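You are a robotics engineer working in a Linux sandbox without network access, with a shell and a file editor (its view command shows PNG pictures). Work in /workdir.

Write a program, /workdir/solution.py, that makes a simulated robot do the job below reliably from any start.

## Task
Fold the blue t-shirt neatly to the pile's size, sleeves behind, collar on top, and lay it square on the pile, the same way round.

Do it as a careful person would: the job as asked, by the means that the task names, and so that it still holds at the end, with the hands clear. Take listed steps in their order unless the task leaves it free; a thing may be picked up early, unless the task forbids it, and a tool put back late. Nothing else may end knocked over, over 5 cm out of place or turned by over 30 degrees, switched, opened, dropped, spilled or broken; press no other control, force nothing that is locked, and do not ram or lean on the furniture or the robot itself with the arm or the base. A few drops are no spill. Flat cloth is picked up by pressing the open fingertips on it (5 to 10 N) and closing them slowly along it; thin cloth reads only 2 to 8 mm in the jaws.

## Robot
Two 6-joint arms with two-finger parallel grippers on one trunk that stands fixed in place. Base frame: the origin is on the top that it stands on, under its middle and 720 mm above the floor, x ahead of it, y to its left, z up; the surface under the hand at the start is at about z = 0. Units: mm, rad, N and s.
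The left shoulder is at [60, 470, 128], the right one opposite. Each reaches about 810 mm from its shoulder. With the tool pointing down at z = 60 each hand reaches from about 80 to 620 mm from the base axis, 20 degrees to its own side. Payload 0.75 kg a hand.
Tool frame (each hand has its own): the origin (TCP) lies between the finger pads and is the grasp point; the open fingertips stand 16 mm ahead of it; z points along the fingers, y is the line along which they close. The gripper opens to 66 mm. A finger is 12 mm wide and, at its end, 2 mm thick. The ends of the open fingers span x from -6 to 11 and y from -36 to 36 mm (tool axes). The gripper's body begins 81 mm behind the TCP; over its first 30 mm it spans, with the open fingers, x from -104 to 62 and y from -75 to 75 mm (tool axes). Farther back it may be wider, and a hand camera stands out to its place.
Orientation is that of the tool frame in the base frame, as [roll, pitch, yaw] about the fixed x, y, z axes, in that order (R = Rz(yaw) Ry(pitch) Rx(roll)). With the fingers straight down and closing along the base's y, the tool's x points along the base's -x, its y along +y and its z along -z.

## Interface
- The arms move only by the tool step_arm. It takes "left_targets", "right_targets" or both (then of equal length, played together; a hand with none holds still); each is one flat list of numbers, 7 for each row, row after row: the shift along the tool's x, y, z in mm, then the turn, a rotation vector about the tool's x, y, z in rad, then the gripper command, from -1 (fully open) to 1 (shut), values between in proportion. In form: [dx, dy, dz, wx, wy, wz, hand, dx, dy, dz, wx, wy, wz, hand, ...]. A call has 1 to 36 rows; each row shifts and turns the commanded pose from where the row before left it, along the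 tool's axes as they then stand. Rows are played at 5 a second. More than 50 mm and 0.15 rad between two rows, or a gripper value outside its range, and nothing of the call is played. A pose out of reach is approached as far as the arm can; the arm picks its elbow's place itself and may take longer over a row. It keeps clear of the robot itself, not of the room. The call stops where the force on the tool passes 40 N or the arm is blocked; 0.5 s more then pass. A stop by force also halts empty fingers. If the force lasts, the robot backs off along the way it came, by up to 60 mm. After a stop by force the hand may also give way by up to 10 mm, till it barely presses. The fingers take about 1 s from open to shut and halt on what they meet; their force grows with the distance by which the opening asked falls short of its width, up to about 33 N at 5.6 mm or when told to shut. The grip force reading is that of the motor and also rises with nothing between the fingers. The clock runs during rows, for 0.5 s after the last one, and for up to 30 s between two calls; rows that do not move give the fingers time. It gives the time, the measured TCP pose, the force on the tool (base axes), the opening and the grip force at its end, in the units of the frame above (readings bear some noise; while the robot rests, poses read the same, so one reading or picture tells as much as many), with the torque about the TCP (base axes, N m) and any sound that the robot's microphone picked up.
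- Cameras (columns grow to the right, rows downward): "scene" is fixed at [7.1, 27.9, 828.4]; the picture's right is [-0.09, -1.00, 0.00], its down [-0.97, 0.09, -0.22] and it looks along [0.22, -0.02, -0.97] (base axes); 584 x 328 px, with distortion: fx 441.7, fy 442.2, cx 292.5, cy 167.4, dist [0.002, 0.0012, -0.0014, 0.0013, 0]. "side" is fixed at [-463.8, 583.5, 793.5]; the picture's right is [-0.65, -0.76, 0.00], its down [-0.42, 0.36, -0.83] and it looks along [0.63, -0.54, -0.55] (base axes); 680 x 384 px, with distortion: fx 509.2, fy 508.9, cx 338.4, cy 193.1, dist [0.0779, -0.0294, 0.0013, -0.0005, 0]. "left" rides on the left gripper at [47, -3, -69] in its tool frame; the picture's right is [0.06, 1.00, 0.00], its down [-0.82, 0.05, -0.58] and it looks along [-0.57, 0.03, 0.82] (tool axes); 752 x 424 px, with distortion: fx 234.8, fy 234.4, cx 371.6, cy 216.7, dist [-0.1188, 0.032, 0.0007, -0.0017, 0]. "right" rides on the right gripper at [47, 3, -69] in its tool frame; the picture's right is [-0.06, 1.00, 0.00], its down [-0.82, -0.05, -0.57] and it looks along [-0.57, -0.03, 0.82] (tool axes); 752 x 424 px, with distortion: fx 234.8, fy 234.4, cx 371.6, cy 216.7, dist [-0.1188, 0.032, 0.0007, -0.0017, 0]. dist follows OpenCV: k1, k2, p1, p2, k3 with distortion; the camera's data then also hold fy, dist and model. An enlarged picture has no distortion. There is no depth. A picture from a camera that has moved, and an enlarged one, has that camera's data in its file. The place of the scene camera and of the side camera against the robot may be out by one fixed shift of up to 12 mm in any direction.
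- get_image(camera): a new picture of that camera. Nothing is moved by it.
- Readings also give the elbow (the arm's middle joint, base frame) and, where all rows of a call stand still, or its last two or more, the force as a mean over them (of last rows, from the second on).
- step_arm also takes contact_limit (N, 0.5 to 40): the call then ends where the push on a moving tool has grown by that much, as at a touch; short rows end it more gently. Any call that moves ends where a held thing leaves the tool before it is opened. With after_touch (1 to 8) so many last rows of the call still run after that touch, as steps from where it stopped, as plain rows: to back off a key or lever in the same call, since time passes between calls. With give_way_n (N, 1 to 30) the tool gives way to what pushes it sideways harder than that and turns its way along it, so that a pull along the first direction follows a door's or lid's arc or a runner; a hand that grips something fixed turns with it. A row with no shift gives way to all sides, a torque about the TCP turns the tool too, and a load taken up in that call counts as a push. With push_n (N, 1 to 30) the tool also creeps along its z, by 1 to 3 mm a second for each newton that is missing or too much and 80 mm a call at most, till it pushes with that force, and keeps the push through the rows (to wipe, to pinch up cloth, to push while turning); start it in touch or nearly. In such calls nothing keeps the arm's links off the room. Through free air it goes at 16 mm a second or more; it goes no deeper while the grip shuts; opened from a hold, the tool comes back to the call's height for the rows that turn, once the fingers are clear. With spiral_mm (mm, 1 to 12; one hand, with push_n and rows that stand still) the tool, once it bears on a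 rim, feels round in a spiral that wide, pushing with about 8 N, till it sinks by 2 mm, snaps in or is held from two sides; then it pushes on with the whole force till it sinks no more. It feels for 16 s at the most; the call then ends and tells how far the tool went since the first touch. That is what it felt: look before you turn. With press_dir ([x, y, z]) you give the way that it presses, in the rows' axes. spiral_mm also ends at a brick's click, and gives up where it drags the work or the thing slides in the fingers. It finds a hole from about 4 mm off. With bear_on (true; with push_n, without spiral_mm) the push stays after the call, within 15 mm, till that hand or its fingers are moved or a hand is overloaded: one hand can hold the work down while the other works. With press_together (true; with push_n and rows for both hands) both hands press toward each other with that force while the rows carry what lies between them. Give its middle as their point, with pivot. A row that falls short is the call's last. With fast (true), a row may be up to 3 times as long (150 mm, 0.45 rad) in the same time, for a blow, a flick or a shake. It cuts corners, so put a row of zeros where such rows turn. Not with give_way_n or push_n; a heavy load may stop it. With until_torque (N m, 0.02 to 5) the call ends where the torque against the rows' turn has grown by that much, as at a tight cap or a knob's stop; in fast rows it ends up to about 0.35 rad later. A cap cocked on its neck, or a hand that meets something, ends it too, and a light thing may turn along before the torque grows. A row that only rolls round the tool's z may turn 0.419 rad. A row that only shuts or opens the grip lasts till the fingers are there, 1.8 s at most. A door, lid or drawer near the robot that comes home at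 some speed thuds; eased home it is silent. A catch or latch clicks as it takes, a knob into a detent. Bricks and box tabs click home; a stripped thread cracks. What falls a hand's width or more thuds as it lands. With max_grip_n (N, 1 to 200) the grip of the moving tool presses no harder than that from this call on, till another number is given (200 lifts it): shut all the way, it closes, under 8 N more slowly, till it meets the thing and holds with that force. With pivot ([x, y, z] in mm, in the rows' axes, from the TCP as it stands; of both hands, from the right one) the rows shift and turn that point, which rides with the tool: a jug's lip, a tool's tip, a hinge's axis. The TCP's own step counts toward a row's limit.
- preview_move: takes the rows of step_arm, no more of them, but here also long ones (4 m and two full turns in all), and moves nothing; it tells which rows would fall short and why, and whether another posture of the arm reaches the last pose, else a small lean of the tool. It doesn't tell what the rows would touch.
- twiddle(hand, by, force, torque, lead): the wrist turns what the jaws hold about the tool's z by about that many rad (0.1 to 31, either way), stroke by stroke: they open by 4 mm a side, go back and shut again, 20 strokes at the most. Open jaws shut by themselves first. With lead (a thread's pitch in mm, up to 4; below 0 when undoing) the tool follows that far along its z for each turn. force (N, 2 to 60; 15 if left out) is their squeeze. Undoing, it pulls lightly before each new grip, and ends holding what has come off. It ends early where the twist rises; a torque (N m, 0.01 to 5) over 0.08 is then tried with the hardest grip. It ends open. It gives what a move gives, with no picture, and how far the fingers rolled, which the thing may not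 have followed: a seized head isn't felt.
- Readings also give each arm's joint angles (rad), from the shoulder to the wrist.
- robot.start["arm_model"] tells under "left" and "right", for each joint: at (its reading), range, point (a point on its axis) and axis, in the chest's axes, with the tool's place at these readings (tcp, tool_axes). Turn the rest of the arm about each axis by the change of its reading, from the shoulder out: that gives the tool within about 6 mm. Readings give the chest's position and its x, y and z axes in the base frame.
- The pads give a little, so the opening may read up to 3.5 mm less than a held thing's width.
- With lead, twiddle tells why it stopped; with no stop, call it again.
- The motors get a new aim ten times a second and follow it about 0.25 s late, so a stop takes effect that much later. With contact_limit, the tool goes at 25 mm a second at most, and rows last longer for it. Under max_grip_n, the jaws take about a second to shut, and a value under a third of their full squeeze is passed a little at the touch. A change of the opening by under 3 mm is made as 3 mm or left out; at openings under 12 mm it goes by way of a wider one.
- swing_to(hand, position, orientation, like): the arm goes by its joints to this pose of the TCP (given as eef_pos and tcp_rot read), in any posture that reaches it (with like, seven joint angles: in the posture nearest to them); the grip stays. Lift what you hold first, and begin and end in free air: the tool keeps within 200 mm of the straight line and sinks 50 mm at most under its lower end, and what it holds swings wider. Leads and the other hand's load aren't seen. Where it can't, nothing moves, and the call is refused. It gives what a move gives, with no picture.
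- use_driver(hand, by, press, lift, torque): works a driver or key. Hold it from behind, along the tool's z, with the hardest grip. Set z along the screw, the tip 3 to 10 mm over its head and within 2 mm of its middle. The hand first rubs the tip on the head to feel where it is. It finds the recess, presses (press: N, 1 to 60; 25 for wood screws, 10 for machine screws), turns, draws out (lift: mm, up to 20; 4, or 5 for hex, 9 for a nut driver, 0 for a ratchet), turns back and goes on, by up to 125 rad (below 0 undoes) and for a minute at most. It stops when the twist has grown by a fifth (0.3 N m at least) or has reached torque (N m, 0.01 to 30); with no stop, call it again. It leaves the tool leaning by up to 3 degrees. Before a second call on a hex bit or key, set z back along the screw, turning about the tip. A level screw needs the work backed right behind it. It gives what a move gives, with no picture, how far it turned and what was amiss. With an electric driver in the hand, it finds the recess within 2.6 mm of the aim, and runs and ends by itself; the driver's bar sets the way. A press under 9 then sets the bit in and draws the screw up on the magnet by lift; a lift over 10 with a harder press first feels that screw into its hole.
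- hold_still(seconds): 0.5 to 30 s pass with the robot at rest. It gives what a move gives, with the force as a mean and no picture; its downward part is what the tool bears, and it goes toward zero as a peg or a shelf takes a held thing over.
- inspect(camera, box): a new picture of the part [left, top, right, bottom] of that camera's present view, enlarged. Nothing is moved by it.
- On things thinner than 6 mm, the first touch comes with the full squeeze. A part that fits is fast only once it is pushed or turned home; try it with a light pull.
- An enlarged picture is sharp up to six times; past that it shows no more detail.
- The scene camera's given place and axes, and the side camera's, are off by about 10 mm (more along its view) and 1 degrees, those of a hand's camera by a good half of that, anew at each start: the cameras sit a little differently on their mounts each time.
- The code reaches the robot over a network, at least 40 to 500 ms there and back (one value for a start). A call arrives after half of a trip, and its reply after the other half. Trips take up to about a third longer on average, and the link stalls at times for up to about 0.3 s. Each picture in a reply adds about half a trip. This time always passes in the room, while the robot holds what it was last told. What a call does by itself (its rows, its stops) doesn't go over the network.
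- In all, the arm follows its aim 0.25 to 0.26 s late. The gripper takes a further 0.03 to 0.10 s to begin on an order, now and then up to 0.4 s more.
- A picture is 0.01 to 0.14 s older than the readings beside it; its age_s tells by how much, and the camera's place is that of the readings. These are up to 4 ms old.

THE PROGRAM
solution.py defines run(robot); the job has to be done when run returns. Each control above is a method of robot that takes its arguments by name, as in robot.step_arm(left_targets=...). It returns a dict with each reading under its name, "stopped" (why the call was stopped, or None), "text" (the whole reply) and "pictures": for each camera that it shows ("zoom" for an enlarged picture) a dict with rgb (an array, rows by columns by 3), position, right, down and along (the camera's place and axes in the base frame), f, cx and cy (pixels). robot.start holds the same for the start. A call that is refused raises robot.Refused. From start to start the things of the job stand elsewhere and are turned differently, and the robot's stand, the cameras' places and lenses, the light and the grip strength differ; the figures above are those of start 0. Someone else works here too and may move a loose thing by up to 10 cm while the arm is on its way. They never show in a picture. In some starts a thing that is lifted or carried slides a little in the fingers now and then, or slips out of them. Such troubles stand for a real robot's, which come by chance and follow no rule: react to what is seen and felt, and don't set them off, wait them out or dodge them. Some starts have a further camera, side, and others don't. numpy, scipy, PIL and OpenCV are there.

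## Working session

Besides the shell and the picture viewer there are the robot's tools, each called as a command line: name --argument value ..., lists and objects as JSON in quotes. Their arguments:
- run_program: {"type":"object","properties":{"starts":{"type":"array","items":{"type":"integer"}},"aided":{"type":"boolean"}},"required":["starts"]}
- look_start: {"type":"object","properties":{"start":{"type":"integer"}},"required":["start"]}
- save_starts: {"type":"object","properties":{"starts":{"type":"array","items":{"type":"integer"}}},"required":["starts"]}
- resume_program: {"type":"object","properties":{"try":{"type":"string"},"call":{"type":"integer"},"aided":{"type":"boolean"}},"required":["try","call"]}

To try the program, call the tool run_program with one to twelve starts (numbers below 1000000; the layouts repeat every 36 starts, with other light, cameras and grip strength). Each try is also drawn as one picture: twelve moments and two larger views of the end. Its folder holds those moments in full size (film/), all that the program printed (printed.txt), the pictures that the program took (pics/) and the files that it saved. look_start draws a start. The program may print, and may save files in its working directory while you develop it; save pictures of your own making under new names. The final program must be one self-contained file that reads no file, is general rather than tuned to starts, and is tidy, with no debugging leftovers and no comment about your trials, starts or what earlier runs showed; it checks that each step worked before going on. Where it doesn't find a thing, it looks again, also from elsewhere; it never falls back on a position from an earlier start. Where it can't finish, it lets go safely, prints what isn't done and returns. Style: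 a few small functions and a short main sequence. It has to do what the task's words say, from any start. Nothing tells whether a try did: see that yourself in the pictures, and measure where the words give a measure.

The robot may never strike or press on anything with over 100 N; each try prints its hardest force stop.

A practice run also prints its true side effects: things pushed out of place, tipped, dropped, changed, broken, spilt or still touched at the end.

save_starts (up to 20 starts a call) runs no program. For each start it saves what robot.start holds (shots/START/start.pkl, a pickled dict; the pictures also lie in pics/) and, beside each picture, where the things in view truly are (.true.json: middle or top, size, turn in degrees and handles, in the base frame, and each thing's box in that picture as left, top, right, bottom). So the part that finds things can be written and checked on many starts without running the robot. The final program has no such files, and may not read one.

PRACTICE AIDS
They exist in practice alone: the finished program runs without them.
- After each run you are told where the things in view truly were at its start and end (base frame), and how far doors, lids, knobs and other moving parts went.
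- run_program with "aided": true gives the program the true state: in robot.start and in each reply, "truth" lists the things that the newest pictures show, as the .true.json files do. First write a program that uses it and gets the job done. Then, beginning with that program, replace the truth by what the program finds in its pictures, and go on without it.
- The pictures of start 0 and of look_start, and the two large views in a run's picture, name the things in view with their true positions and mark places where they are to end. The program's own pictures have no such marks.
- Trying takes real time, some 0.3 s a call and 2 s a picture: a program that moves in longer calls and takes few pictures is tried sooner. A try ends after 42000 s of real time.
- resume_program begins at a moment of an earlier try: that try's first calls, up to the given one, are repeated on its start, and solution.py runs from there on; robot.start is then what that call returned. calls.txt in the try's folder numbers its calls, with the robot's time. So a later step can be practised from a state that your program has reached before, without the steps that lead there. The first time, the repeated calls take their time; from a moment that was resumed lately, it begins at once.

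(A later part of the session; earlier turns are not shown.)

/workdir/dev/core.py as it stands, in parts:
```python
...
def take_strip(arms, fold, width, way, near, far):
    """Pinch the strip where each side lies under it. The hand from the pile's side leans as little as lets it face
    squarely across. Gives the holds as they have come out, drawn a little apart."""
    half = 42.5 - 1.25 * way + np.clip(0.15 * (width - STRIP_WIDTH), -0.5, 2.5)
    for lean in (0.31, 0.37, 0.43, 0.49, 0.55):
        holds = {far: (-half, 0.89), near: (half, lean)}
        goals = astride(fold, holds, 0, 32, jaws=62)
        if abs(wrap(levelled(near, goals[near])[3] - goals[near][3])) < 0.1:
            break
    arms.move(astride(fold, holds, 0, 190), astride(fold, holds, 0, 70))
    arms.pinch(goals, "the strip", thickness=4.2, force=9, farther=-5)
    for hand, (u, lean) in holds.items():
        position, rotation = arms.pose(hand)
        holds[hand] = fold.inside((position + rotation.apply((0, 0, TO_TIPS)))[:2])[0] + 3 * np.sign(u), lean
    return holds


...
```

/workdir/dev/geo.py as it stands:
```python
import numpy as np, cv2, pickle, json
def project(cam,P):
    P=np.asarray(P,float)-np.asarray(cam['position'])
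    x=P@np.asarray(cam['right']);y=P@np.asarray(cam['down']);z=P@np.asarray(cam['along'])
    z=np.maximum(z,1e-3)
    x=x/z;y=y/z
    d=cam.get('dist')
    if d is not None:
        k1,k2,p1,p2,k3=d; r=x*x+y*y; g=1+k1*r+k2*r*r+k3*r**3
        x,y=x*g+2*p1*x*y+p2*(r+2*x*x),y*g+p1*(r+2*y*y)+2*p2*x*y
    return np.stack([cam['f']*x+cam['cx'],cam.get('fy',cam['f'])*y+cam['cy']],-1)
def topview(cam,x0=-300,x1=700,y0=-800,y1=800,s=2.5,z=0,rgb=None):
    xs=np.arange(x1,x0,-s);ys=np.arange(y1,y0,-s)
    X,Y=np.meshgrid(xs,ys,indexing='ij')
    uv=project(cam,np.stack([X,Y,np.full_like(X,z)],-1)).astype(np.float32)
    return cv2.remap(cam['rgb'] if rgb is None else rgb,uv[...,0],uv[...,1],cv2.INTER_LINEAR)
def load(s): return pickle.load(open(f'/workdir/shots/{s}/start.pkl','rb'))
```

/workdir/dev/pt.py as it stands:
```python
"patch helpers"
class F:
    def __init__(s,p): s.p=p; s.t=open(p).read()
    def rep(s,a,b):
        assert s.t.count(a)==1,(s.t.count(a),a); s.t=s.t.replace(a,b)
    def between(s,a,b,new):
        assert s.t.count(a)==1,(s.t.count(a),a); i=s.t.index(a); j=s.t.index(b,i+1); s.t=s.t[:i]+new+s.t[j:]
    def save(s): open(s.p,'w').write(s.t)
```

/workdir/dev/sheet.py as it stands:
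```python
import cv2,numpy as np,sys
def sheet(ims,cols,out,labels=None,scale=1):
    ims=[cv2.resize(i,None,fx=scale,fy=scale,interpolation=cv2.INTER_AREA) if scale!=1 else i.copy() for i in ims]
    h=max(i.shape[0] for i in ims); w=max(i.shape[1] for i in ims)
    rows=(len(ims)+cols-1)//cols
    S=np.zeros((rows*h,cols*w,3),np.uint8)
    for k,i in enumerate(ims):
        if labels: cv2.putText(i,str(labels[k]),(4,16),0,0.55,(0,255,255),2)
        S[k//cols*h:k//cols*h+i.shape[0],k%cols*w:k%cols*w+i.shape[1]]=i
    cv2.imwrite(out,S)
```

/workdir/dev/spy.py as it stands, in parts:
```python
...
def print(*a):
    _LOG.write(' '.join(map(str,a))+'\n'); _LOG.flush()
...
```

```bash
cd /workdir/dev; cat sw7.py | head -60; echo ------; cat sw6.py | head -40; echo -----; cat spy.py | head -60
```

```text
from uv import *
from multiprocessing import Pool
def one(d):
    run,k=d.split('/')[-1].split('_start')
    if run=='046':
        A,V,F,_=result(d); p=sorted(glob.glob(d+'/pics/*.png'))[-1]; return run,k,*[misfit(PV(p,c,57),F) for c in(blue,blue_or_glare)]
    P=pics(run,k); L=pickle.load(open(d+'/log.pkl','rb')); S=Still(); O=[e[1] for e in L if e[0]=='offsets']; S.offsets=O[-1]
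    Q=[p for p in P if '_finish' in p[0] and p[1] in HANDS]
    if not Q: return
    for p in P[2:16]:
        if p[1]==Q[0][1]: S.view(p,lambda v:0,0)
    F=Frame(*[e[1:] for e in L if e[0]=='pile'][-1])
    return run,k,*[misfit(S.view(Q[0],c,57),F) for c in(blue,blue_or_glare)]
if __name__=='__main__':
    D=[d for r in '041 042 045 046'.split() for d in sorted(glob.glob(f'/workdir/runs/{r}_*'))]
    print('; '.join('%s:%s %.0f/%.0f'%r for r in filter(None,Pool(2).map(one,D))))
------
from uv import *
import pk
from multiprocessing import Pool
def collar(V,F):
    G=Frame(F.at((0,116)),F.angle+np.pi,-1)
    out=[]
    for size in((70,30),(60,25),(80,30)):
        H,s=fit(V,SHIRT,G,(0,8),size,50,.15); out+=[F.inside(H.at((0,8)))[0],100*s]
    return out
def one(d):
    run,k=d.split('/')[-1].split('_start')
    if run=='046': A,V,F,_=result(d); return run,k,np.nan,*collar(V,F)
    P=pics(run,k); L=pickle.load(open(d+'/log.pkl','rb')); S=Still(); O=[e[1] for e in L if e[0]=='offsets']; S.offsets=O[-1]
    Q=[p for p in P if '_finish' in p[0] and p[1] in HANDS]
    if not Q: return
    for p in P[2:16]:
        if p[1]==Q[0][1]: S.view(p,lambda v:0,0)
    F=Frame(*[e[1:] for e in L if e[0]=='pile'][-1]); V=S.view(Q[0],blue,55)
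    t=[x for x in Q[0][4] if 'blue' in x['name']]
    return run,k,F.inside(np.array(t[-1]['neck'][:2]))[0],*collar(V,F)
if __name__=='__main__':
    D=[d for r in '041 042 045 046'.split() for d in sorted(glob.glob(f'/workdir/runs/{r}_*'))]
    for r in filter(None,Pool(2).map(one,D)): print(*r[:2],'true %4.0f | %4.0f %3.0f | %4.0f %3.0f | %4.0f %3.0f'%r[2:])
# last-step displacement of cuffs and hem fits
-----


# ======================= dev only =======================
import sys as _sys, time as _time, pickle as _pickle, traceback as _tb
np.set_printoptions(suppress=True,precision=1,linewidth=200)
_LOG=open('log.txt','w'); _REC=[]; _G={}
def print(*a):
    _LOG.write(' '.join(map(str,a))+'\n'); _LOG.flush()
_BODY=np.array([[x,y,z] for x in np.linspace(-104,62,6) for y in np.linspace(-75,75,5) for z in(-81,-111)]+[[x,y,z] for x in(47,85) for y in(-22,22) for z in(-55,-100)]+[[x,y,z] for x in(-30,30) for y in(-30,30) for z in(-160,-200,-230)]+[[0,y,z] for y in(-36,36) for z in(-40,16)])
_W={}
def _where():
    f=_sys._getframe(2); n=[]
    while f and f.f_code.co_name not in('run','_run'):
        if f.f_code.co_name not in('move','carry','picture','__init__','<dictcomp>','<listcomp>','_w','<lambda>','fold_shirt','carry_exactly'): n.append(f.f_code.co_name)
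        f=f.f_back
    return '.'.join(n[::-1])
def _warn(tag,poses):
    P={h:p+R.apply(_BODY) for h,(p,R) in poses.items()}; d={'hands':np.linalg.norm(P['left'][:,None]-P['right'],axis=2).min()-30}
    for h,Q in P.items():
        x=np.interp(Q[:,2],[100,420],[0,-100]); d['pole'+h[0]]=(np.hypot(Q[:,0]-x,Q[:,1])-np.where(Q[:,2]<105,48,22)).min()-20
        d['window'+h[0]]=570-Q[:,0].max(); d['base'+h[0]]=np.linalg.norm((Q-ARM_ROOT[h])[:,:2],axis=1).min()-70
    for k,v in d.items():
        if v<_W.get((tag,k),0): _W[tag,k]=v
class Spy:
    def __init__(s,robot): s.r=robot; s.start=robot.start; s.Refused=robot.Refused; s.truth=robot.start.get('truth'); s.n=0; s.dry=type(robot).__name__=='Fake'
    def step_arm(s,**a):
        tag=_where(); t0=_time.time(); A=_G['arms']; r=s.r.step_arm(**a); s.n+=1
        print('%d %s wall %.0f clock %s %s'%(s.n,tag,_time.time()-t0,r.get('clock'),r['stopped'] or ''))
        for h in HANDS:
            if h+'_targets' in a:
                R=Rotation.from_euler('xyz',r[h+'_tcp_rot']); M=R.as_matrix()
                print('    %s cmd %s off %s rot %s tilt %.0f cross %.0f F %s w %.1f gf %.0f'%(h[0],A.sent[h][0].round(),r[h+'_eef_pos']-A.sent[h][0],np.degrees((R*A.sent[h][1].inv()).as_rotvec()),np.degrees(np.arccos(np.clip(-M[2,2],-1,1))),np.degrees(np.arcsin(M[2,1])),r[h+'_force'],r[h+'_gripper_width'],r[h+'_grip_force']))
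        x=[e for e in r['text'].split('chest axes')[1].split('\n')[1:] if e.strip()]+[e for e in r['text'].split('clock')[0].split('\n') if e.strip() and not s.dry]
        if x and x!=_G.get('x'): print('    TEXT',' '.join(x)[:400])
        _G['x']=x; _REC.append((tag,{k:v for k,v in r.items() if k not in('text','pictures')},dict(A.goal)))
        return r
    def get_image(s,camera):
        r=s.r.get_image(camera=camera); s.n+=1
        if r.get('truth'): s.truth=r['truth']
        _REC.append(('pic '+camera,{k:v for k,v in r['pictures'][camera].items() if k!='rgb'},r.get('truth'),_where())); return r
    def __getattr__(s,k): return getattr(s.r,k)
def _shirt():
    T=[t for t in _G['spy'].truth or [] if 'blue' in t['name']]; return T[0] if T else None
def _pile():
    if _G['spy'].dry and 'pile' not in _G: _G['pile']=Frame((75,215),np.radians(151))
    T=sorted([t for t in _G['spy'].truth or [] if 'folded' in t['name']],key=lambda t:-t['centre'][2])
    if T and T[0]['centre'][2]>25: _G['pile']=Frame(T[0]['centre'][:2],np.radians(T[0]['yaw']+90))
    return _G.get('pile')
def _tell(tag,F=None,cams=('scene',)):
    for c in cams:
        if c!='side' or c in _G['spy'].start['pictures']: _G['spy'].get_image(camera=c)
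    t=_shirt()
    if t: print('  TRUTH',tag,[[*(F.inside(p[:2]) if F else np.array(p[:2])).round().astype(int).tolist(),int(p[2])] for p in(*t['own_corners'],t['neck'])],'top',t['top_z'],'corners',[(F.inside(p[:2]) if F else np.array(p[:2])).round().astype(int).tolist() for p in t['corners']])
def _hook(name,after=None,before=None,cls=None):
    f=getattr(cls,name) if cls else globals()[name]
    def _w(*a,**k):
        if before: before(*a,**k)
        r=f(*a,**k); q=after(r,*a,**k) if after else None
        return r if q is None else q
    setattr(cls,name,_w) if cls else globals().__setitem__(name,_w)
```

```bash
cd /workdir/dev; cat > th.py <<'E'
import glob,pickle,numpy as np
rows=[]
for r in '035 036 039 040 041 042 045 047 052'.split():
    for d in sorted(glob.glob(f'/workdir/runs/{r}_*')):
        try: L=pickle.load(open(d+'/log.pkl','rb'))
        except Exception as e: continue
        S=[e for e in L if isinstance(e[0],str) and 'take_strip' in e[0] and 'press_and_shut' in e[0]]
        if not S: continue
        e=S[0][1]; y=[x for x in L if x[0]=='pile'][-1][1][1]
        near,far=('left','right') if y>0 else ('right','left')
        rows.append((d.split('/')[-1],len(S),e[near+'_gripper_width'],e[far+'_gripper_width'],S[-1][1][near+'_gripper_width'],S[-1][1][far+'_gripper_width']))
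a=np.array([r[2:4] for r in rows]); print(len(rows)); print(np.percentile(a,[0,2,5,10,25,50,75,100],axis=0).T)
for r in rows:
    if min(r[2:4])<5.3 or r[1]>1: print(r)
E
python3 th.py
```

```text
108
[[4.3   5.314 5.4   5.5   5.9   6.25  6.7   8.   ]
 [3.6   4.014 5.07  5.3   5.6   6.1   6.525 8.   ]]
('035_start126', 2, 7.0, 5.3, 6.2, 5.3)
('035_start134', 2, 7.1, 6.4, 6.2, 6.2)
('035_start153', 2, 8.0, 8.0, 6.8, 8.0)
('035_start214', 1, 5.4, 5.0, 5.4, 5.0)
('035_start252', 2, 7.4, 7.2, 7.0, 7.2)
('036_start238', 2, 6.4, 7.5, 6.4, 6.6)
('036_start243', 2, 6.1, 3.6, 6.1, 4.7)
('039_start255', 2, 6.6, 6.9, 6.0, 6.9)
('039_start275', 2, 6.7, 7.8, 5.9, 7.8)
('040_start306', 2, 5.8, 4.0, 5.8, 5.8)
('040_start315', 2, 6.2, 4.1, 6.2, 4.3)
('040_start317', 2, 6.7, 7.0, 6.1, 6.4)
('040_start318', 1, 5.1, 5.4, 5.1, 5.4)
('041_start329', 2, 6.1, 3.8, 6.1, 5.8)
('041_start346', 1, 7.0, 5.2, 7.0, 5.2)
('041_start356', 2, 7.5, 7.2, 6.8, 6.5)
('042_start378', 1, 6.8, 5.2, 6.8, 5.2)
('042_start390', 2, 6.5, 6.2, 5.9, 6.2)
('045_start317', 2, 7.0, 6.7, 7.0, 6.1)
('045_start335', 2, 6.5, 6.5, 5.8, 6.1)
('045_start378', 1, 5.5, 4.8, 5.5, 4.8)
('047_start306', 1, 4.3, 6.2, 4.3, 6.2)
('047_start356', 2, 7.5, 7.2, 6.8, 6.8)
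('047_start401', 2, 5.8, 6.7, 5.8, 6.0)
('047_start407', 2, 6.6, 6.8, 5.9, 5.9)
('052_start424', 2, 6.2, 6.2, 5.6, 6.2)
```

```bash
cd /workdir/dev; python3 - <<'E'
from pt import F
f=F('core.py'); f.rep('"the strip", thickness=4.2,','"the strip", thickness=5,'); f.save()
E
cp core.py core_v21.py; cp core.py ../solution.py; diff core_v20.py core_v21.py; python3 -c "import ast;ast.parse(open('/workdir/solution.py').read())"
```

```text
794c794
<     arms.pinch(goals, "the strip", thickness=4.2, force=9, farther=-5)
---
>     arms.pinch(goals, "the strip", thickness=5, force=9, farther=-5)
```

run_program --starts '[504,505,506,507,508,509,510,511,512,513,514,515]'

```text
start 504: the program ran to its end; ended at 209 s after 122 calls; force stops 0; side effects: none; picture: runs/056_start504/film.png
truly, at the start (base frame, mm): blue t-shirt middle [229.0, 65.0, 25.0], its own corners (two of the hem, then the upper outer ends) [[196.0, 89.0, 2.0], [222.0, 31.0, 39.0], [220.0, -44.0, 18.0], [208.0, 180.0, 1.0]], the middle of its top edge [329.0, -20.0, 5.0], 23% lying open; folded t-shirt middle [280.0, -223.0, 31.0], turned -78.0 degrees; folded t-shirt middle [290.0, -211.0, 10.0], turned -81.0 degrees
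truly, at the end (base frame, mm): blue t-shirt middle [268.0, -224.0, 57.0], its own corners (two of the hem, then the upper outer ends) [[318.0, -201.0, 48.0], [344.0, -257.0, 60.0], [315.0, -174.0, 65.0], [337.0, -240.0, 46.0]], the middle of its top edge [390.0, -212.0, 43.0], 30% lying open; folded t-shirt middle [280.0, -223.0, 31.0], turned -78.0 degrees; folded t-shirt middle [290.0, -211.0, 10.0], turned -81.0 degrees

start 505: the program ran to its end; ended at 196 s after 122 calls; force stops 0; side effects: none; picture: runs/056_start505/film.png
truly, at the start (base frame, mm): blue t-shirt middle [262.0, 71.0, 25.0], its own corners (two of the hem, then the upper outer ends) [[223.0, 80.0, 2.0], [270.0, 37.0, 39.0], [299.0, -32.0, 18.0], [197.0, 168.0, 1.0]], the middle of its top edge [388.0, 35.0, 5.0], 22% lying open; folded t-shirt middle [221.0, -251.0, 31.0], turned -65.0 degrees; folded t-shirt middle [229.0, -245.0, 10.0], turned -68.0 degrees
truly, at the end (base frame, mm): blue t-shirt middle [209.0, -256.0, 61.0], its own corners (two of the hem, then the upper outer ends) [[248.0, -204.0, 55.0], [278.0, -263.0, 53.0], [271.0, -218.0, 63.0], [253.0, -237.0, 52.0]], the middle of its top edge [313.0, -193.0, 56.0], 26% lying open; folded t-shirt middle [221.0, -251.0, 31.0], turned -65.0 degrees; folded t-shirt middle [229.0, -245.0, 10.0], turned -68.0 degrees

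start 506: the program ran to its end; ended at 201 s after 122 calls; force stops 0; side effects: none; picture: runs/056_start506/film.png
truly, at the start (base frame, mm): blue t-shirt middle [245.0, 20.0, 25.0], its own corners (two of the hem, then the upper outer ends) [[205.0, 24.0, 2.0], [257.0, -13.0, 39.0], [294.0, -79.0, 18.0], [169.0, 108.0, 1.0]], the middle of its top edge [375.0, -2.0, 5.0], 22% lying open; folded t-shirt middle [219.0, -260.0, 31.0], turned -80.0 degrees; folded t-shirt middle [230.0, -248.0, 10.0], turned -83.0 degrees
truly, at the end (base frame, mm): blue t-shirt middle [206.0, -260.0, 57.0], its own corners (two of the hem, then the upper outer ends) [[262.0, -201.0, 44.0], [275.0, -288.0, 57.0], [256.0, -216.0, 70.0], [247.0, -261.0, 52.0]], the middle of its top edge [329.0, -247.0, 43.0], 30% lying open; folded t-shirt middle [219.0, -260.0, 31.0], turned -80.0 degrees; folded t-shirt middle [230.0, -248.0, 10.0], turned -83.0 degrees

start 507: the program ran to its end; ended at 212 s after 124 calls; force stops 0; side effects: none; picture: runs/056_start507/film.png
truly, at the start (base frame, mm): blue t-shirt middle [216.0, 14.0, 25.0], its own corners (two of the hem, then the upper outer ends) [[185.0, 40.0, 2.0], [207.0, -20.0, 39.0], [200.0, -94.0, 18.0], [203.0, 130.0, 1.0]], the middle of its top edge [310.0, -77.0, 5.0], 22% lying open; folded t-shirt middle [188.0, -274.0, 31.0], turned -100.0 degrees; folded t-shirt middle [198.0, -277.0, 10.0], turned -103.0 degrees
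truly, at the end (base frame, mm): blue t-shirt middle [178.0, -271.0, 57.0], its own corners (two of the hem, then the upper outer ends) [[242.0, -271.0, 45.0], [226.0, -306.0, 53.0], [246.0, -241.0, 64.0], [233.0, -314.0, 48.0]], the middle of its top edge [299.0, -292.0, 43.0], 28% lying open; folded t-shirt middle [188.0, -274.0, 31.0], turned -100.0 degrees; folded t-shirt middle [198.0, -277.0, 10.0], turned -103.0 degrees

start 508: the program ran to its end; ended at 182 s after 122 calls; force stops 0; side effects: none; picture: runs/056_start508/film.png
truly, at the start (base frame, mm): blue t-shirt middle [202.0, -61.0, 25.0], its own corners (two of the hem, then the upper outer ends) [[240.0, -75.0, 2.0], [199.0, -27.0, 39.0], [178.0, 46.0, 18.0], [255.0, -166.0, 1.0]], the middle of its top edge [82.0, -9.0, 5.0], 22% lying open; folded t-shirt middle [163.0, 210.0, 31.0], turned 91.0 degrees; folded t-shirt middle [153.0, 206.0, 10.0], turned 88.0 degrees
truly, at the end (base frame, mm): blue t-shirt middle [178.0, 210.0, 57.0], its own corners (two of the hem, then the upper outer ends) [[114.0, 165.0, 54.0], [124.0, 244.0, 50.0], [130.0, 222.0, 44.0], [130.0, 243.0, 71.0]], the middle of its top edge [56.0, 210.0, 43.0], 29% lying open; folded t-shirt middle [163.0, 210.0, 31.0], turned 91.0 degrees; folded t-shirt middle [153.0, 206.0, 10.0], turned 88.0 degrees

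start 509: the program ran to its end; ended at 246 s after 124 calls; force stops 0; side effects: none; picture: runs/056_start509/film.png
truly, at the start (base frame, mm): blue t-shirt middle [161.0, -160.0, 25.0], its own corners (two of the hem, then the upper outer ends) [[201.0, -168.0, 2.0], [153.0, -126.0, 39.0], [122.0, -58.0, 18.0], [229.0, -255.0, 1.0]], the middle of its top edge [34.0, -127.0, 5.0], 23% lying open; folded t-shirt middle [140.0, 219.0, 31.0], turned 62.0 degrees; folded t-shirt middle [132.0, 216.0, 10.0], turned 59.0 degrees
truly, at the end (base frame, mm): blue t-shirt middle [145.0, 210.0, 55.0], its own corners (two of the hem, then the upper outer ends) [[61.0, 194.0, 51.0], [115.0, 272.0, 50.0], [71.0, 217.0, 43.0], [92.0, 263.0, 47.0]], the middle of its top edge [28.0, 262.0, 42.0], 32% lying open; folded t-shirt middle [140.0, 219.0, 31.0], turned 62.0 degrees; folded t-shirt middle [132.0, 216.0, 10.0], turned 59.0 degrees

start 510: the program ran to its end; ended at 220 s after 124 calls; force stops 0; side effects: none; picture: runs/056_start510/film.png
truly, at the start (base frame, mm): blue t-shirt middle [249.0, 71.0, 25.0], its own corners (two of the hem, then the upper outer ends) [[211.0, 84.0, 2.0], [254.0, 37.0, 38.0], [274.0, -36.0, 18.0], [193.0, 174.0, 1.0]], the middle of its top edge [371.0, 23.0, 5.0], 23% lying open; folded t-shirt middle [192.0, -247.0, 31.0], turned -81.0 degrees; folded t-shirt middle [203.0, -236.0, 10.0], turned -84.0 degrees
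truly, at the end (base frame, mm): blue t-shirt middle [175.0, -251.0, 57.0], its own corners (two of the hem, then the upper outer ends) [[230.0, -202.0, 48.0], [239.0, -298.0, 51.0], [253.0, -253.0, 45.0], [228.0, -255.0, 43.0]], the middle of its top edge [295.0, -217.0, 43.0], 30% lying open; folded t-shirt middle [192.0, -247.0, 31.0], turned -81.0 degrees; folded t-shirt middle [203.0, -236.0, 10.0], turned -84.0 degrees

start 511: the program ran to its end; ended at 225 s after 125 calls; force stops 0; side effects: none; picture: runs/056_start511/film.png
truly, at the start (base frame, mm): blue t-shirt middle [247.0, 34.0, 25.0], its own corners (two of the hem, then the upper outer ends) [[206.0, 35.0, 2.0], [260.0, 2.0, 39.0], [302.0, -60.0, 18.0], [164.0, 117.0, 1.0]], the middle of its top edge [377.0, 22.0, 5.0], 22% lying open; folded t-shirt middle [250.0, -295.0, 31.0], turned -67.0 degrees; folded t-shirt middle [257.0, -288.0, 10.0], turned -69.0 degrees
truly, at the end (base frame, mm): blue t-shirt middle [235.0, -303.0, 59.0], its own corners (two of the hem, then the upper outer ends) [[281.0, -229.0, 46.0], [317.0, -321.0, 60.0], [295.0, -279.0, 69.0], [298.0, -309.0, 56.0]], the middle of its top edge [342.0, -249.0, 43.0], 27% lying open; folded t-shirt middle [250.0, -295.0, 31.0], turned -67.0 degrees; folded t-shirt middle [257.0, -288.0, 10.0], turned -69.0 degrees

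start 512: the program ran to its end; ended at 202 s after 122 calls; force stops 0; side effects: none; picture: runs/056_start512/film.png
truly, at the start (base frame, mm): blue t-shirt middle [259.0, 81.0, 25.0], its own corners (two of the hem, then the upper outer ends) [[220.0, 91.0, 2.0], [266.0, 47.0, 39.0], [295.0, -22.0, 18.0], [194.0, 179.0, 1.0]], the middle of its top edge [385.0, 43.0, 5.0], 23% lying open; folded t-shirt middle [224.0, -260.0, 31.0], turned -60.0 degrees; folded t-shirt middle [229.0, -255.0, 10.0], turned -62.0 degrees
truly, at the end (base frame, mm): blue t-shirt middle [211.0, -261.0, 57.0], its own corners (two of the hem, then the upper outer ends) [[254.0, -198.0, 48.0], [261.0, -252.0, 49.0], [275.0, -224.0, 64.0], [266.0, -231.0, 43.0]], the middle of its top edge [319.0, -204.0, 43.0], 29% lying open; folded t-shirt middle [223.0, -260.0, 31.0], turned -59.0 degrees; folded t-shirt middle [229.0, -255.0, 10.0], turned -62.0 degrees

start 513: the program ran to its end; ended at 187 s after 122 calls; force stops 0; side effects: none; picture: runs/056_start513/film.png
truly, at the start (base frame, mm): blue t-shirt middle [189.0, -71.0, 25.0], its own corners (two of the hem, then the upper outer ends) [[225.0, -91.0, 2.0], [192.0, -36.0, 39.0], [183.0, 38.0, 18.0], [225.0, -182.0, 1.0]], the middle of its top edge [79.0, -1.0, 5.0], 23% lying open; folded t-shirt middle [170.0, 185.0, 31.0], turned 89.0 degrees; folded t-shirt middle [160.0, 183.0, 10.0], turned 87.0 degrees
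truly, at the end (base frame, mm): blue t-shirt middle [178.0, 193.0, 56.0], its own corners (two of the hem, then the upper outer ends) [[100.0, 149.0, 48.0], [126.0, 231.0, 47.0], [109.0, 183.0, 43.0], [113.0, 233.0, 56.0]], the middle of its top edge [54.0, 204.0, 42.0], 30% lying open; folded t-shirt middle [170.0, 185.0, 31.0], turned 89.0 degrees; folded t-shirt middle [160.0, 183.0, 10.0], turned 87.0 degrees

start 514: the program ran to its end; ended at 204 s after 122 calls; force stops 0; side effects: none; picture: runs/056_start514/film.png
truly, at the start (base frame, mm): blue t-shirt middle [193.0, -71.0, 25.0], its own corners (two of the hem, then the upper outer ends) [[223.0, -99.0, 2.0], [204.0, -38.0, 39.0], [212.0, 36.0, 18.0], [203.0, -188.0, 1.0]], the middle of its top edge [102.0, 23.0, 5.0], 23% lying open; folded t-shirt middle [231.0, 267.0, 31.0], turned 85.0 degrees; folded t-shirt middle [221.0, 268.0, 10.0], turned 82.0 degrees
truly, at the end (base frame, mm): blue t-shirt middle [244.0, 265.0, 60.0], its own corners (two of the hem, then the upper outer ends) [[163.0, 236.0, 43.0], [201.0, 282.0, 58.0], [193.0, 308.0, 43.0], [199.0, 314.0, 73.0]], the middle of its top edge [124.0, 269.0, 43.0], 26% lying open; folded t-shirt middle [231.0, 267.0, 31.0], turned 85.0 degrees; folded t-shirt middle [221.0, 268.0, 10.0], turned 82.0 degrees

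start 515: the program ran to its end; ended at 185 s after 124 calls; force stops 0; side effects: none; picture: runs/056_start515/film.png
truly, at the start (base frame, mm): blue t-shirt middle [199.0, -123.0, 25.0], its own corners (two of the hem, then the upper outer ends) [[228.0, -151.0, 2.0], [210.0, -90.0, 39.0], [221.0, -16.0, 18.0], [205.0, -240.0, 1.0]], the middle of its top edge [110.0, -26.0, 5.0], 23% lying open; folded t-shirt middle [127.0, 233.0, 31.0], turned 117.0 degrees; folded t-shirt middle [121.0, 228.0, 10.0], turned 115.0 degrees
truly, at the end (base frame, mm): blue t-shirt middle [138.0, 249.0, 56.0], its own corners (two of the hem, then the upper outer ends) [[105.0, 196.0, 47.0], [85.0, 226.0, 46.0], [74.0, 218.0, 50.0], [57.0, 262.0, 58.0]], the middle of its top edge [16.0, 210.0, 43.0], 31% lying open; folded t-shirt middle [127.0, 233.0, 31.0], turned 117.0 degrees; folded t-shirt middle [121.0, 228.0, 10.0], turned 115.0 degrees
```

```bash
cd /workdir/dev; python3 uv.py 056; python3 cs.py 056 2>&1 | tail -14
```

```text
056 504 A fit 0.68 widths [174 180 194 200 199 197] extent [102  98] 200 ends [118 109] 227 
056 505 A fit 0.70 widths [164 174 181 185 178 174] extent [97 89] 186 ends [118 103] 221 
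056 506 A fit 0.71 widths [177 181 185 191 191 190] extent [ 93 101] 194 ends [119 109] 228 
056 507 A fit 0.72 widths [170 179 184 192 195 195] extent [102  93] 195 ends [116 110] 226 
056 508 B fit 0.74 widths [182 185 186 188 186 184] extent [94 95] 189 ends [120 110] 230 
056 509 B fit 0.62 widths [171 179 184 195 195 192] extent [105  92] 197 ends [111 117] 228 
056 510 A fit 0.72 widths [181 189 192 198 196 192] extent [100  99] 199 ends [125 104] 229 
056 511 A fit 0.67 widths [166 171 186 179 174 169] extent [92 95] 187 ends [118 107] 225 
056 512 A fit 0.66 widths [180 184 194 204 208 206] extent [106 103] 209 ends [124 117] 241 
056 513 B fit 0.73 widths [176 182 187 197 198 192] extent [ 85 113] 198 ends [118 110] 228 
056 514 B fit 0.65 widths [167 167 180 179 178 176] extent [95 91] 186 ends [116 112] 228 
056 515 B fit 0.68 widths [171 187 199 186 180 178] extent [ 86 113] 199 ends [123 107] 230 
A L 0 056 504 strip  90  80 (0.84) packet 111  87 (0.84) collar at   9 fold  89  85 turn   0 | off strip   4 packet  12
A L 1 056 505 strip  98  88 (0.89) packet  82  93 (0.77) collar at -11 fold  79  85 turn   2 | off strip   4 packet  -5
A L 2 056 506 strip  71  91 (0.87) packet 104  86 (0.80) collar at  14 fold  90  87 turn  -2 | off strip  -9 packet   8
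A L 3 056 507 strip  85  83 (0.89) packet  99  95 (0.88) collar at  -2 fold  85  85 turn   2 | off strip   1 packet   2
A L 6 056 510 strip  86  87 (0.90) packet  86 107 (0.87) collar at  -9 fold  84  97 turn   2 | off strip   0 packet -10
A L 7 056 511 strip  76  96 (0.92) packet  83  88 (0.87) collar at   3 fold  78  88 turn  -2 | off strip -10 packet  -2
A L 8 056 512 strip  79  97 (0.85) packet 112  94 (0.91) collar at   7 fold  93  87 turn   0 | off strip  -9 packet   9
B L 4 056 508 strip  90  83 (0.84) packet 102  82 (0.86) collar at  10 fold  92  90 turn   0 | off strip   3 packet  10
B L 5 056 509 strip  83 101 (0.79) packet  90 102 (0.92) collar at -10 fold  86  85 turn   5 | off strip  -9 packet  -6
B L 9 056 513 strip  84  88 (0.90) packet 102  92 (0.91) collar at  18 fold  85  91 turn  -5 | off strip  -2 packet   5
B L10 056 514 strip  88  92 (0.85) packet  86  90 (0.91) collar at  -6 fold  77  90 turn   2 | off strip  -2 packet  -2
B L11 056 515 strip  82  81 (0.85) packet 102  76 (0.88) collar at  34 fold  79  92 turn  -5 | off strip   0 packet  12
```

View /workdir/view/a.png

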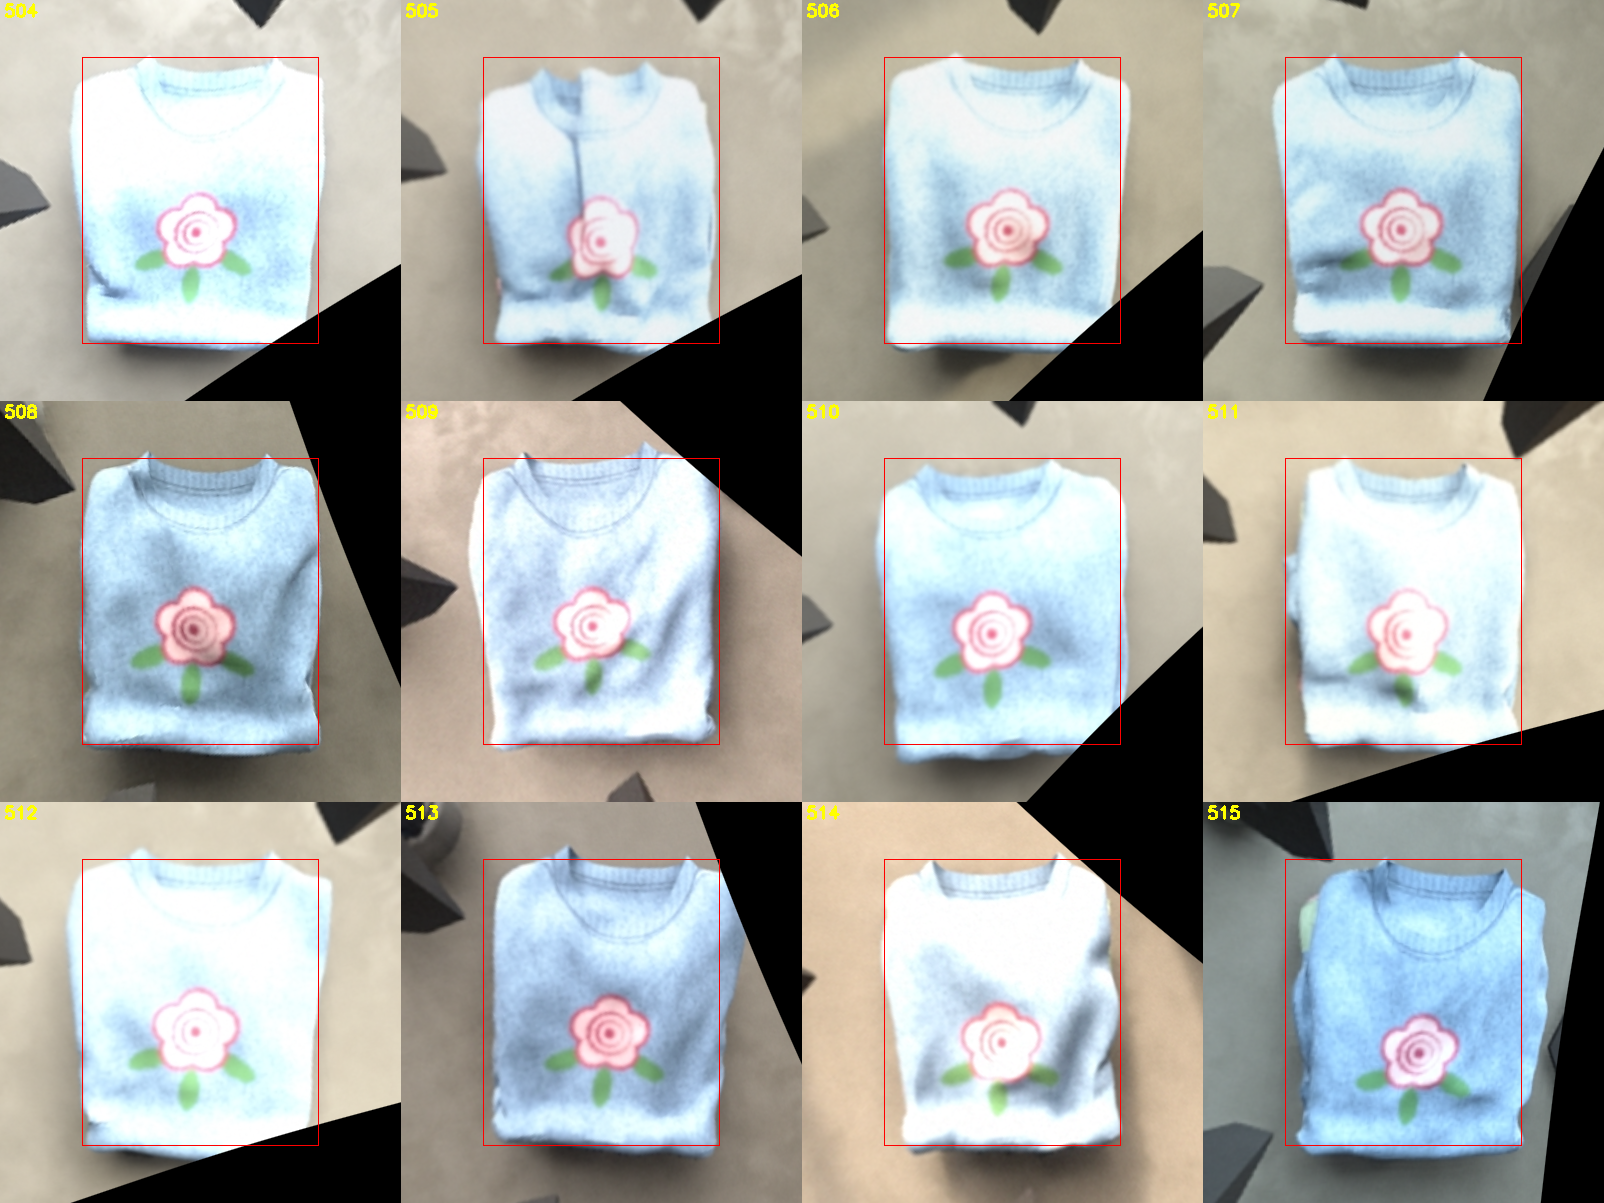

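```bash
cd /workdir/dev; cat tv.py | head -30; cat mp.py | head; ls ../runs/056_start505/pics | tr '\n' ' '
```

```text
# tv.py RUN:START ... : top views of the packets with the pile's outline as the program saw it (green) and the true one (red)
from uv import *
import pk
ims=[];lab=[]
for a in sys.argv[1:]:
    run,k=a.split(':'); d=f'/workdir/runs/{run}_start{k}'
    if os.path.exists(d+'/log.pkl'):
        E,ends,T=pk.packet(run,k); V=pk.packet.V; L=pickle.load(open(d+'/log.pkl','rb')); F=Frame(*[e[1:] for e in L if e[0]=='pile'][-1])
    else:
        A,V,F,_=result(d); T=None
    im=rect(V.camera,F,55,160,.8); cv2.rectangle(im,(200-118,200-143),(200+118,200+143),(0,160,0),1)
    if T: cv2.polylines(im,[np.int32(F.inside(T.at([(-94.5,-114.5),(94.5,-114.5),(94.5,114.5),(-94.5,114.5)]))*(1.25,-1.25)+200)],True,(0,0,255),1)
    ims.append(im); lab.append(f'{a} L{int(k)%36}')
sheet(ims,4,'/workdir/view/a.png',lab,1)
# mp.py RUN START names... : montage of raw pictures
import sys,cv2,glob
from sheet import sheet
run,k=sys.argv[1:3]; d=f'/workdir/runs/{run}_start{k}/pics/'
P=[glob.glob(d+n.zfill(3)+'_*.png')[0] for n in sys.argv[3:]]
sheet([cv2.imread(p) for p in P],2,'/workdir/view/a.png',[p.split('/')[-1] for p in P],1)
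000_left.json 000_left.png 000_right.json 000_right.png 000_scene.json 000_scene.png 000_side.json 000_side.png 002_left.json 002_left.png 003_scene.json 003_scene.png 004_right.json 004_right.png 005_scene.json 005_scene.png 007_right.json 007_right.png 009_right.json 009_right.png 012_right.json 012_right.png 014_right.json 014_right.png 017_right.json 017_right.png 019_right.json 019_right.png 023_left.json 023_left.png 026_left.json 026_left.png 028_left.json 028_left.png 031_left.json 031_left.png 033_left.json 033_left.png 036_scene.json 036_scene.png 038_left.json 038_left.png 040_left.json 040_left.png 042_left.json 042_left.png 045_right.json 045_right.png 047_right.json 047_right.png 050_right.json 050_right.png 065_left.json 065_left.png 068_left.json 068_left.png 070_left.json 070_left.png 085_right.json 085_right.png 087_right.json 087_right.png 089_right.json 089_right.png 098_right.json 098_right.png 099_left.json 099_left.png 107_right.json 107_right.png 110_right.json 110_right.png 114_left.json 114_left.png 117_left.json 117_left.png 119_left.json 119_left.png 124_right.json 124_right.png 146_right.json 146_right.png 
```

View /workdir/runs/056_start505/film.png

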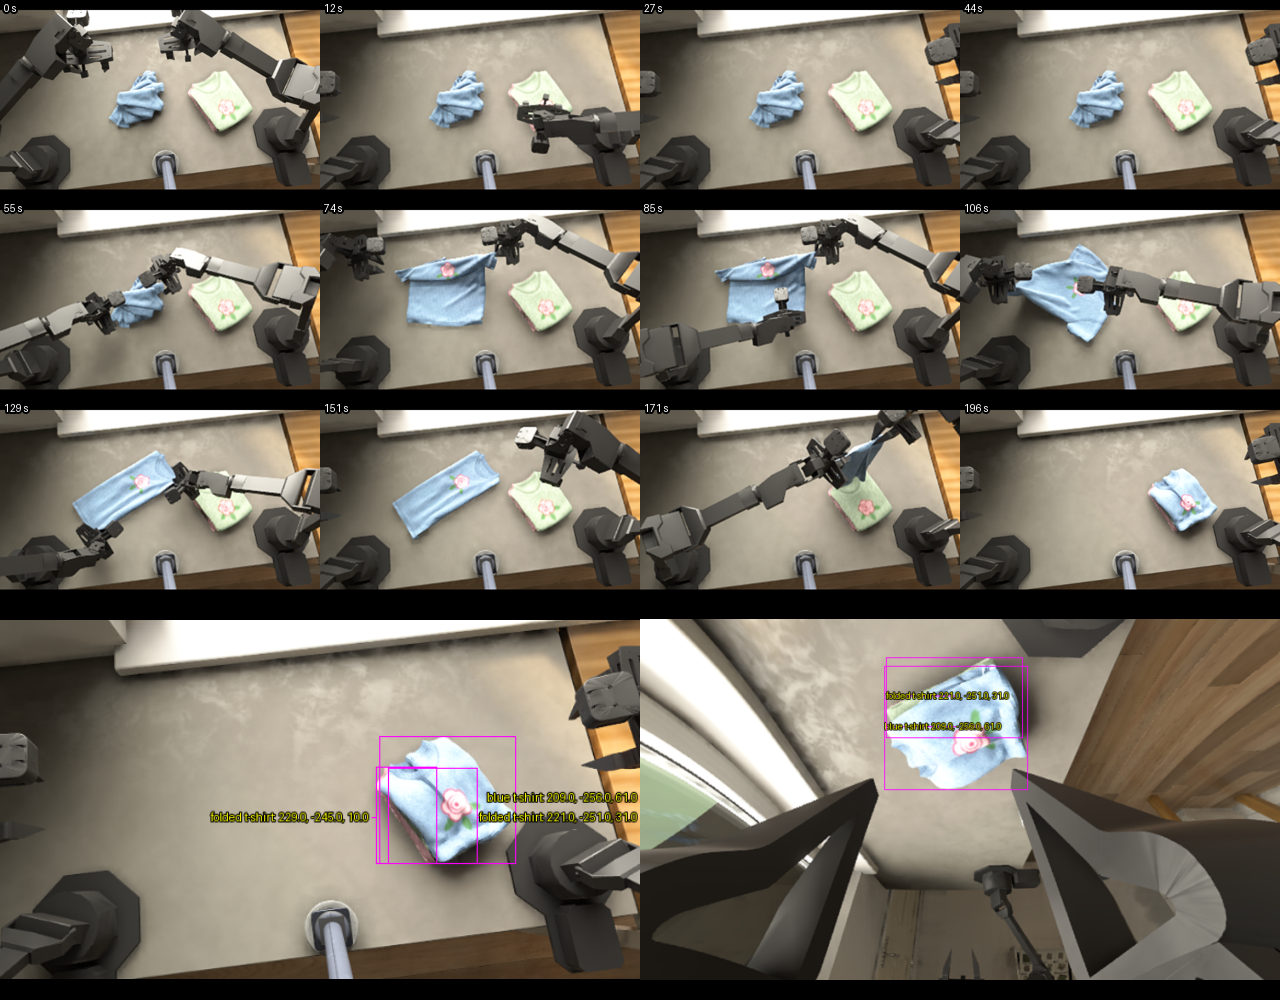

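```bash
cd /workdir/dev; cat mk.py; echo -----; sed -n 60,140p spy.py; echo -----; cat off.py; echo ----; cat pk.py
```

```text
"mk.py 'starts:dict' ... -> dev solution with per-start variants"
import sys,pickle,numpy as np
V={}
for a in sys.argv[1:]:
    ks,d=a.split(':',1)
    for k in ks.split(','):
        s=pickle.load(open(f'/workdir/shots/{k}/start.pkl','rb')); V.setdefault(round(float(np.sum(s['left_eef_pos'])+np.sum(s['right_eef_pos'])),1),{}).update(eval('dict(%s)'%d))
open('/workdir/solution.py','w').write(''.join(open(f).read() for f in('core.py','spy.py','real.py'))+'_VAR=%r\n'%V)
-----
    setattr(cls,name,_w) if cls else globals().__setitem__(name,_w)
def _fit(r,view,outline,frame,spot,*a):
    if _G.get('quiet'): _G['quiet'].append(r[1]); return (frame,1) if _G['spy'].dry else None
    print('    FIT %.2f moved'%r[1],frame.inside(r[0].at(spot))-spot,'turn %.0f'%np.degrees(r[0].angle-frame.angle)); _REC.append(('fit',r[0].origin,r[0].angle,r[0].flip,r[1])); _G['frame']=r[0]
    if outline is PILE and _pile(): print('      vs truth',_pile().inside(r[0].at(spot))-spot,'%.0f'%np.degrees(wrap(r[0].angle-_pile().angle)))
    if _G['spy'].dry and a[1]<150: return frame,1
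def _reconciled(r,arms,views,pile):
    q=np.array(_G.pop('quiet')[1:]).reshape(5,-1); print('  VOTE %.3f %.3f'%(q[0].mean(),q[1].mean()),'scores',(q[-1]*100).astype(int)); print('  MOUNT',[m for m in arms.mounts.values()])
    if _G['spy'].dry: arms.offsets={h:np.zeros(8) for h in HANDS}
    print('  OFFSETS',*[np.degrees(o) for o in arms.offsets.values()]); _REC.append(('offsets',dict(arms.offsets))); return _pilecheck('near',r)
def _pilecheck(tag,F):
    P=_pile()
    if P: print('  PILE',tag,P.inside(F.origin),'turn %.1f'%np.degrees(wrap(F.angle-P.angle)))
    _REC.append(('pile',F.origin,F.angle))
    if _G['spy'].dry: return P
_plan=Arms.plan
def _plan2(s,leg,hands,step):
    tag=_where().replace('._plan2','')
    for row in _plan(s,leg,hands,step): _warn(tag,row[1]); yield row
Arms.plan=_plan2
_hook('__init__',lambda r,s,robot:_G.__setitem__('arms',s),cls=Arms)
_hook('fit',_fit)
_hook('pile_guesses',lambda r,a:[_pilecheck('guess',g) or g for g in r])
_hook('reconcile',_reconciled,lambda *a:_G.__setitem__('quiet',[0]))
_hook('find_end',lambda r,a,h,tip,out:print('    END moved',Frame(tip,heading(out)).inside(r)) or (tip if _G['spy'].dry or _G.get('ghost') else None))
_hook('middle_across',lambda r,a,h,p,*k:print('    WIDTH',r[1]) or ((p,180,r[2]) if _G['spy'].dry or _G.get('ghost') else None))
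_hook('free_place',lambda r,*a:print('  STRIP at',r.origin))
_run=run
def run(robot):
    _G['spy']=s=Spy(robot); t0=_time.time(); _pile()
    try: _setup(s); _run(s); _finish(s)
    except Exception: print('CRASH',_tb.format_exc())
    print('WARN',' '.join('%s/%s:%d'%(*k,v) for k,v in _W.items() if v<-10)); print('total wall %.0f'%(_time.time()-t0)); _pickle.dump(_REC,open('log.pkl','wb'))
def _finish(s): pass
-----
"offline helpers: a stand-in for Arms that serves saved pictures"
import json,pickle,glob,time,sys
exec(open('/workdir/dev/core.py').read())
from ld import pics,rgb
from geo import load
from sheet import sheet
np.set_printoptions(suppress=True,precision=1,linewidth=200)
class Still(Arms):
    "serves saved pictures: s.view(p,colour,z)"
    def __init__(s): s.robot=s; s.offsets={h:np.zeros(8) for h in HANDS}; s.mounts={h:np.zeros(3) for h in HANDS}; s.greys={h:0 for h in HANDS}
    def get_image(s,camera): return {'pictures':{camera:s.cam}}
    def view(s,p,colour,z): s.cam=rgb(p[2]); s.readings=p[3]; return View(s,p[1],colour,z)
def things(k): return json.load(open(f'/workdir/shots/{k}/pics/000_scene.true.json'))['things']
def true_heap(k):
    t=[t for t in things(k) if 'blue' in t['name']][0]; A,B=np.array(t['own_corners'][2:])[:,:2]; return Frame(A,heading(B-A)+np.pi/2)
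def true_pile(k):
    if k%36==33: return Frame((81,218),np.radians(152))
    T=sorted([t for t in things(k%36) if 'folded' in t['name']],key=lambda t:-t['centre'][2])
    if T and T[0]['centre'][2]>25: return Frame(T[0]['centre'][:2],np.radians(T[0]['yaw']+90))
def pile_of(P):
    for p in P:
        T=sorted([t for t in p[4] or [] if 'folded' in t['name']],key=lambda t:-t['centre'][2])
        if T and T[0]['centre'][2]>25: return Frame(T[0]['centre'][:2],np.radians(T[0]['yaw']+90))
def rect(c,F,z,half=150,cell=1):
    xy=F.at(square(half,cell)*(1,-1)); px=project(c,np.concatenate([xy,np.full_like(xy[...,:1],z)],-1)).astype(np.float32)
    return cv2.remap(c['rgb'][...,::-1],px,None,cv2.INTER_LINEAR)
----
from off import *
import re
# packet's outline from the last overhead picture, in the true pile frame
def packet(run,k):
    d=f'/workdir/runs/{run}_start{k}'; P=pics(run,k); L=pickle.load(open(d+'/log.pkl','rb')); S=Still(); O=[e[1] for e in L if e[0]=='offsets']
    if O: S.offsets=O[-1]
    Q=[p for p in P if ('_finish' in p[0] or 'check_result' in p[0]) and p[1] in HANDS]
    if not Q: return
    Q=[p for p in Q if '_finish' in p[0]] or Q
    for p in P[2:16]:
        if p[1]==Q[0][1]: S.view(p,blue,0)
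    F=pile_of(P[::-1]) or Frame(*[e[1:] for e in L if e[0]=='pile'][-1]); V=S.view(Q[0],blue,55)
    E=np.array([[edge(V,F.at((0,v)),s*F.u) for s in(-1,1)] for v in(-85,-40,0,40,60,78)])
    ends=[edge(V,F.at((0,0)),-F.v),edge(V,F.at((0,0)),F.v)]
    packet.V=V
    return E,ends,F
if __name__=='__main__':
  for run in sys.argv[1:]:
    for d in sorted(glob.glob(f'/workdir/runs/{run}_*'),key=lambda d:int(d.split('start')[-1])):
        k=d.split('start')[-1]; r=packet(run,k)
        if not r: continue
        E,ends,F=r; T=open(d+'/log.txt').read(); w=[int(float(x)) for x in re.findall(r'WIDTH ([\d.]+)',T)]
        print(run,k.rjust(3),'AB'[int(F.v[0]<0)],'strip',[w[1],w[4],w[3]] if len(w)>4 else w,'widths',E.sum(1).astype(int),'extent',E.max(0).astype(int),int(E.max(0).sum()),'ends',np.int32(ends),int(sum(ends)))
```

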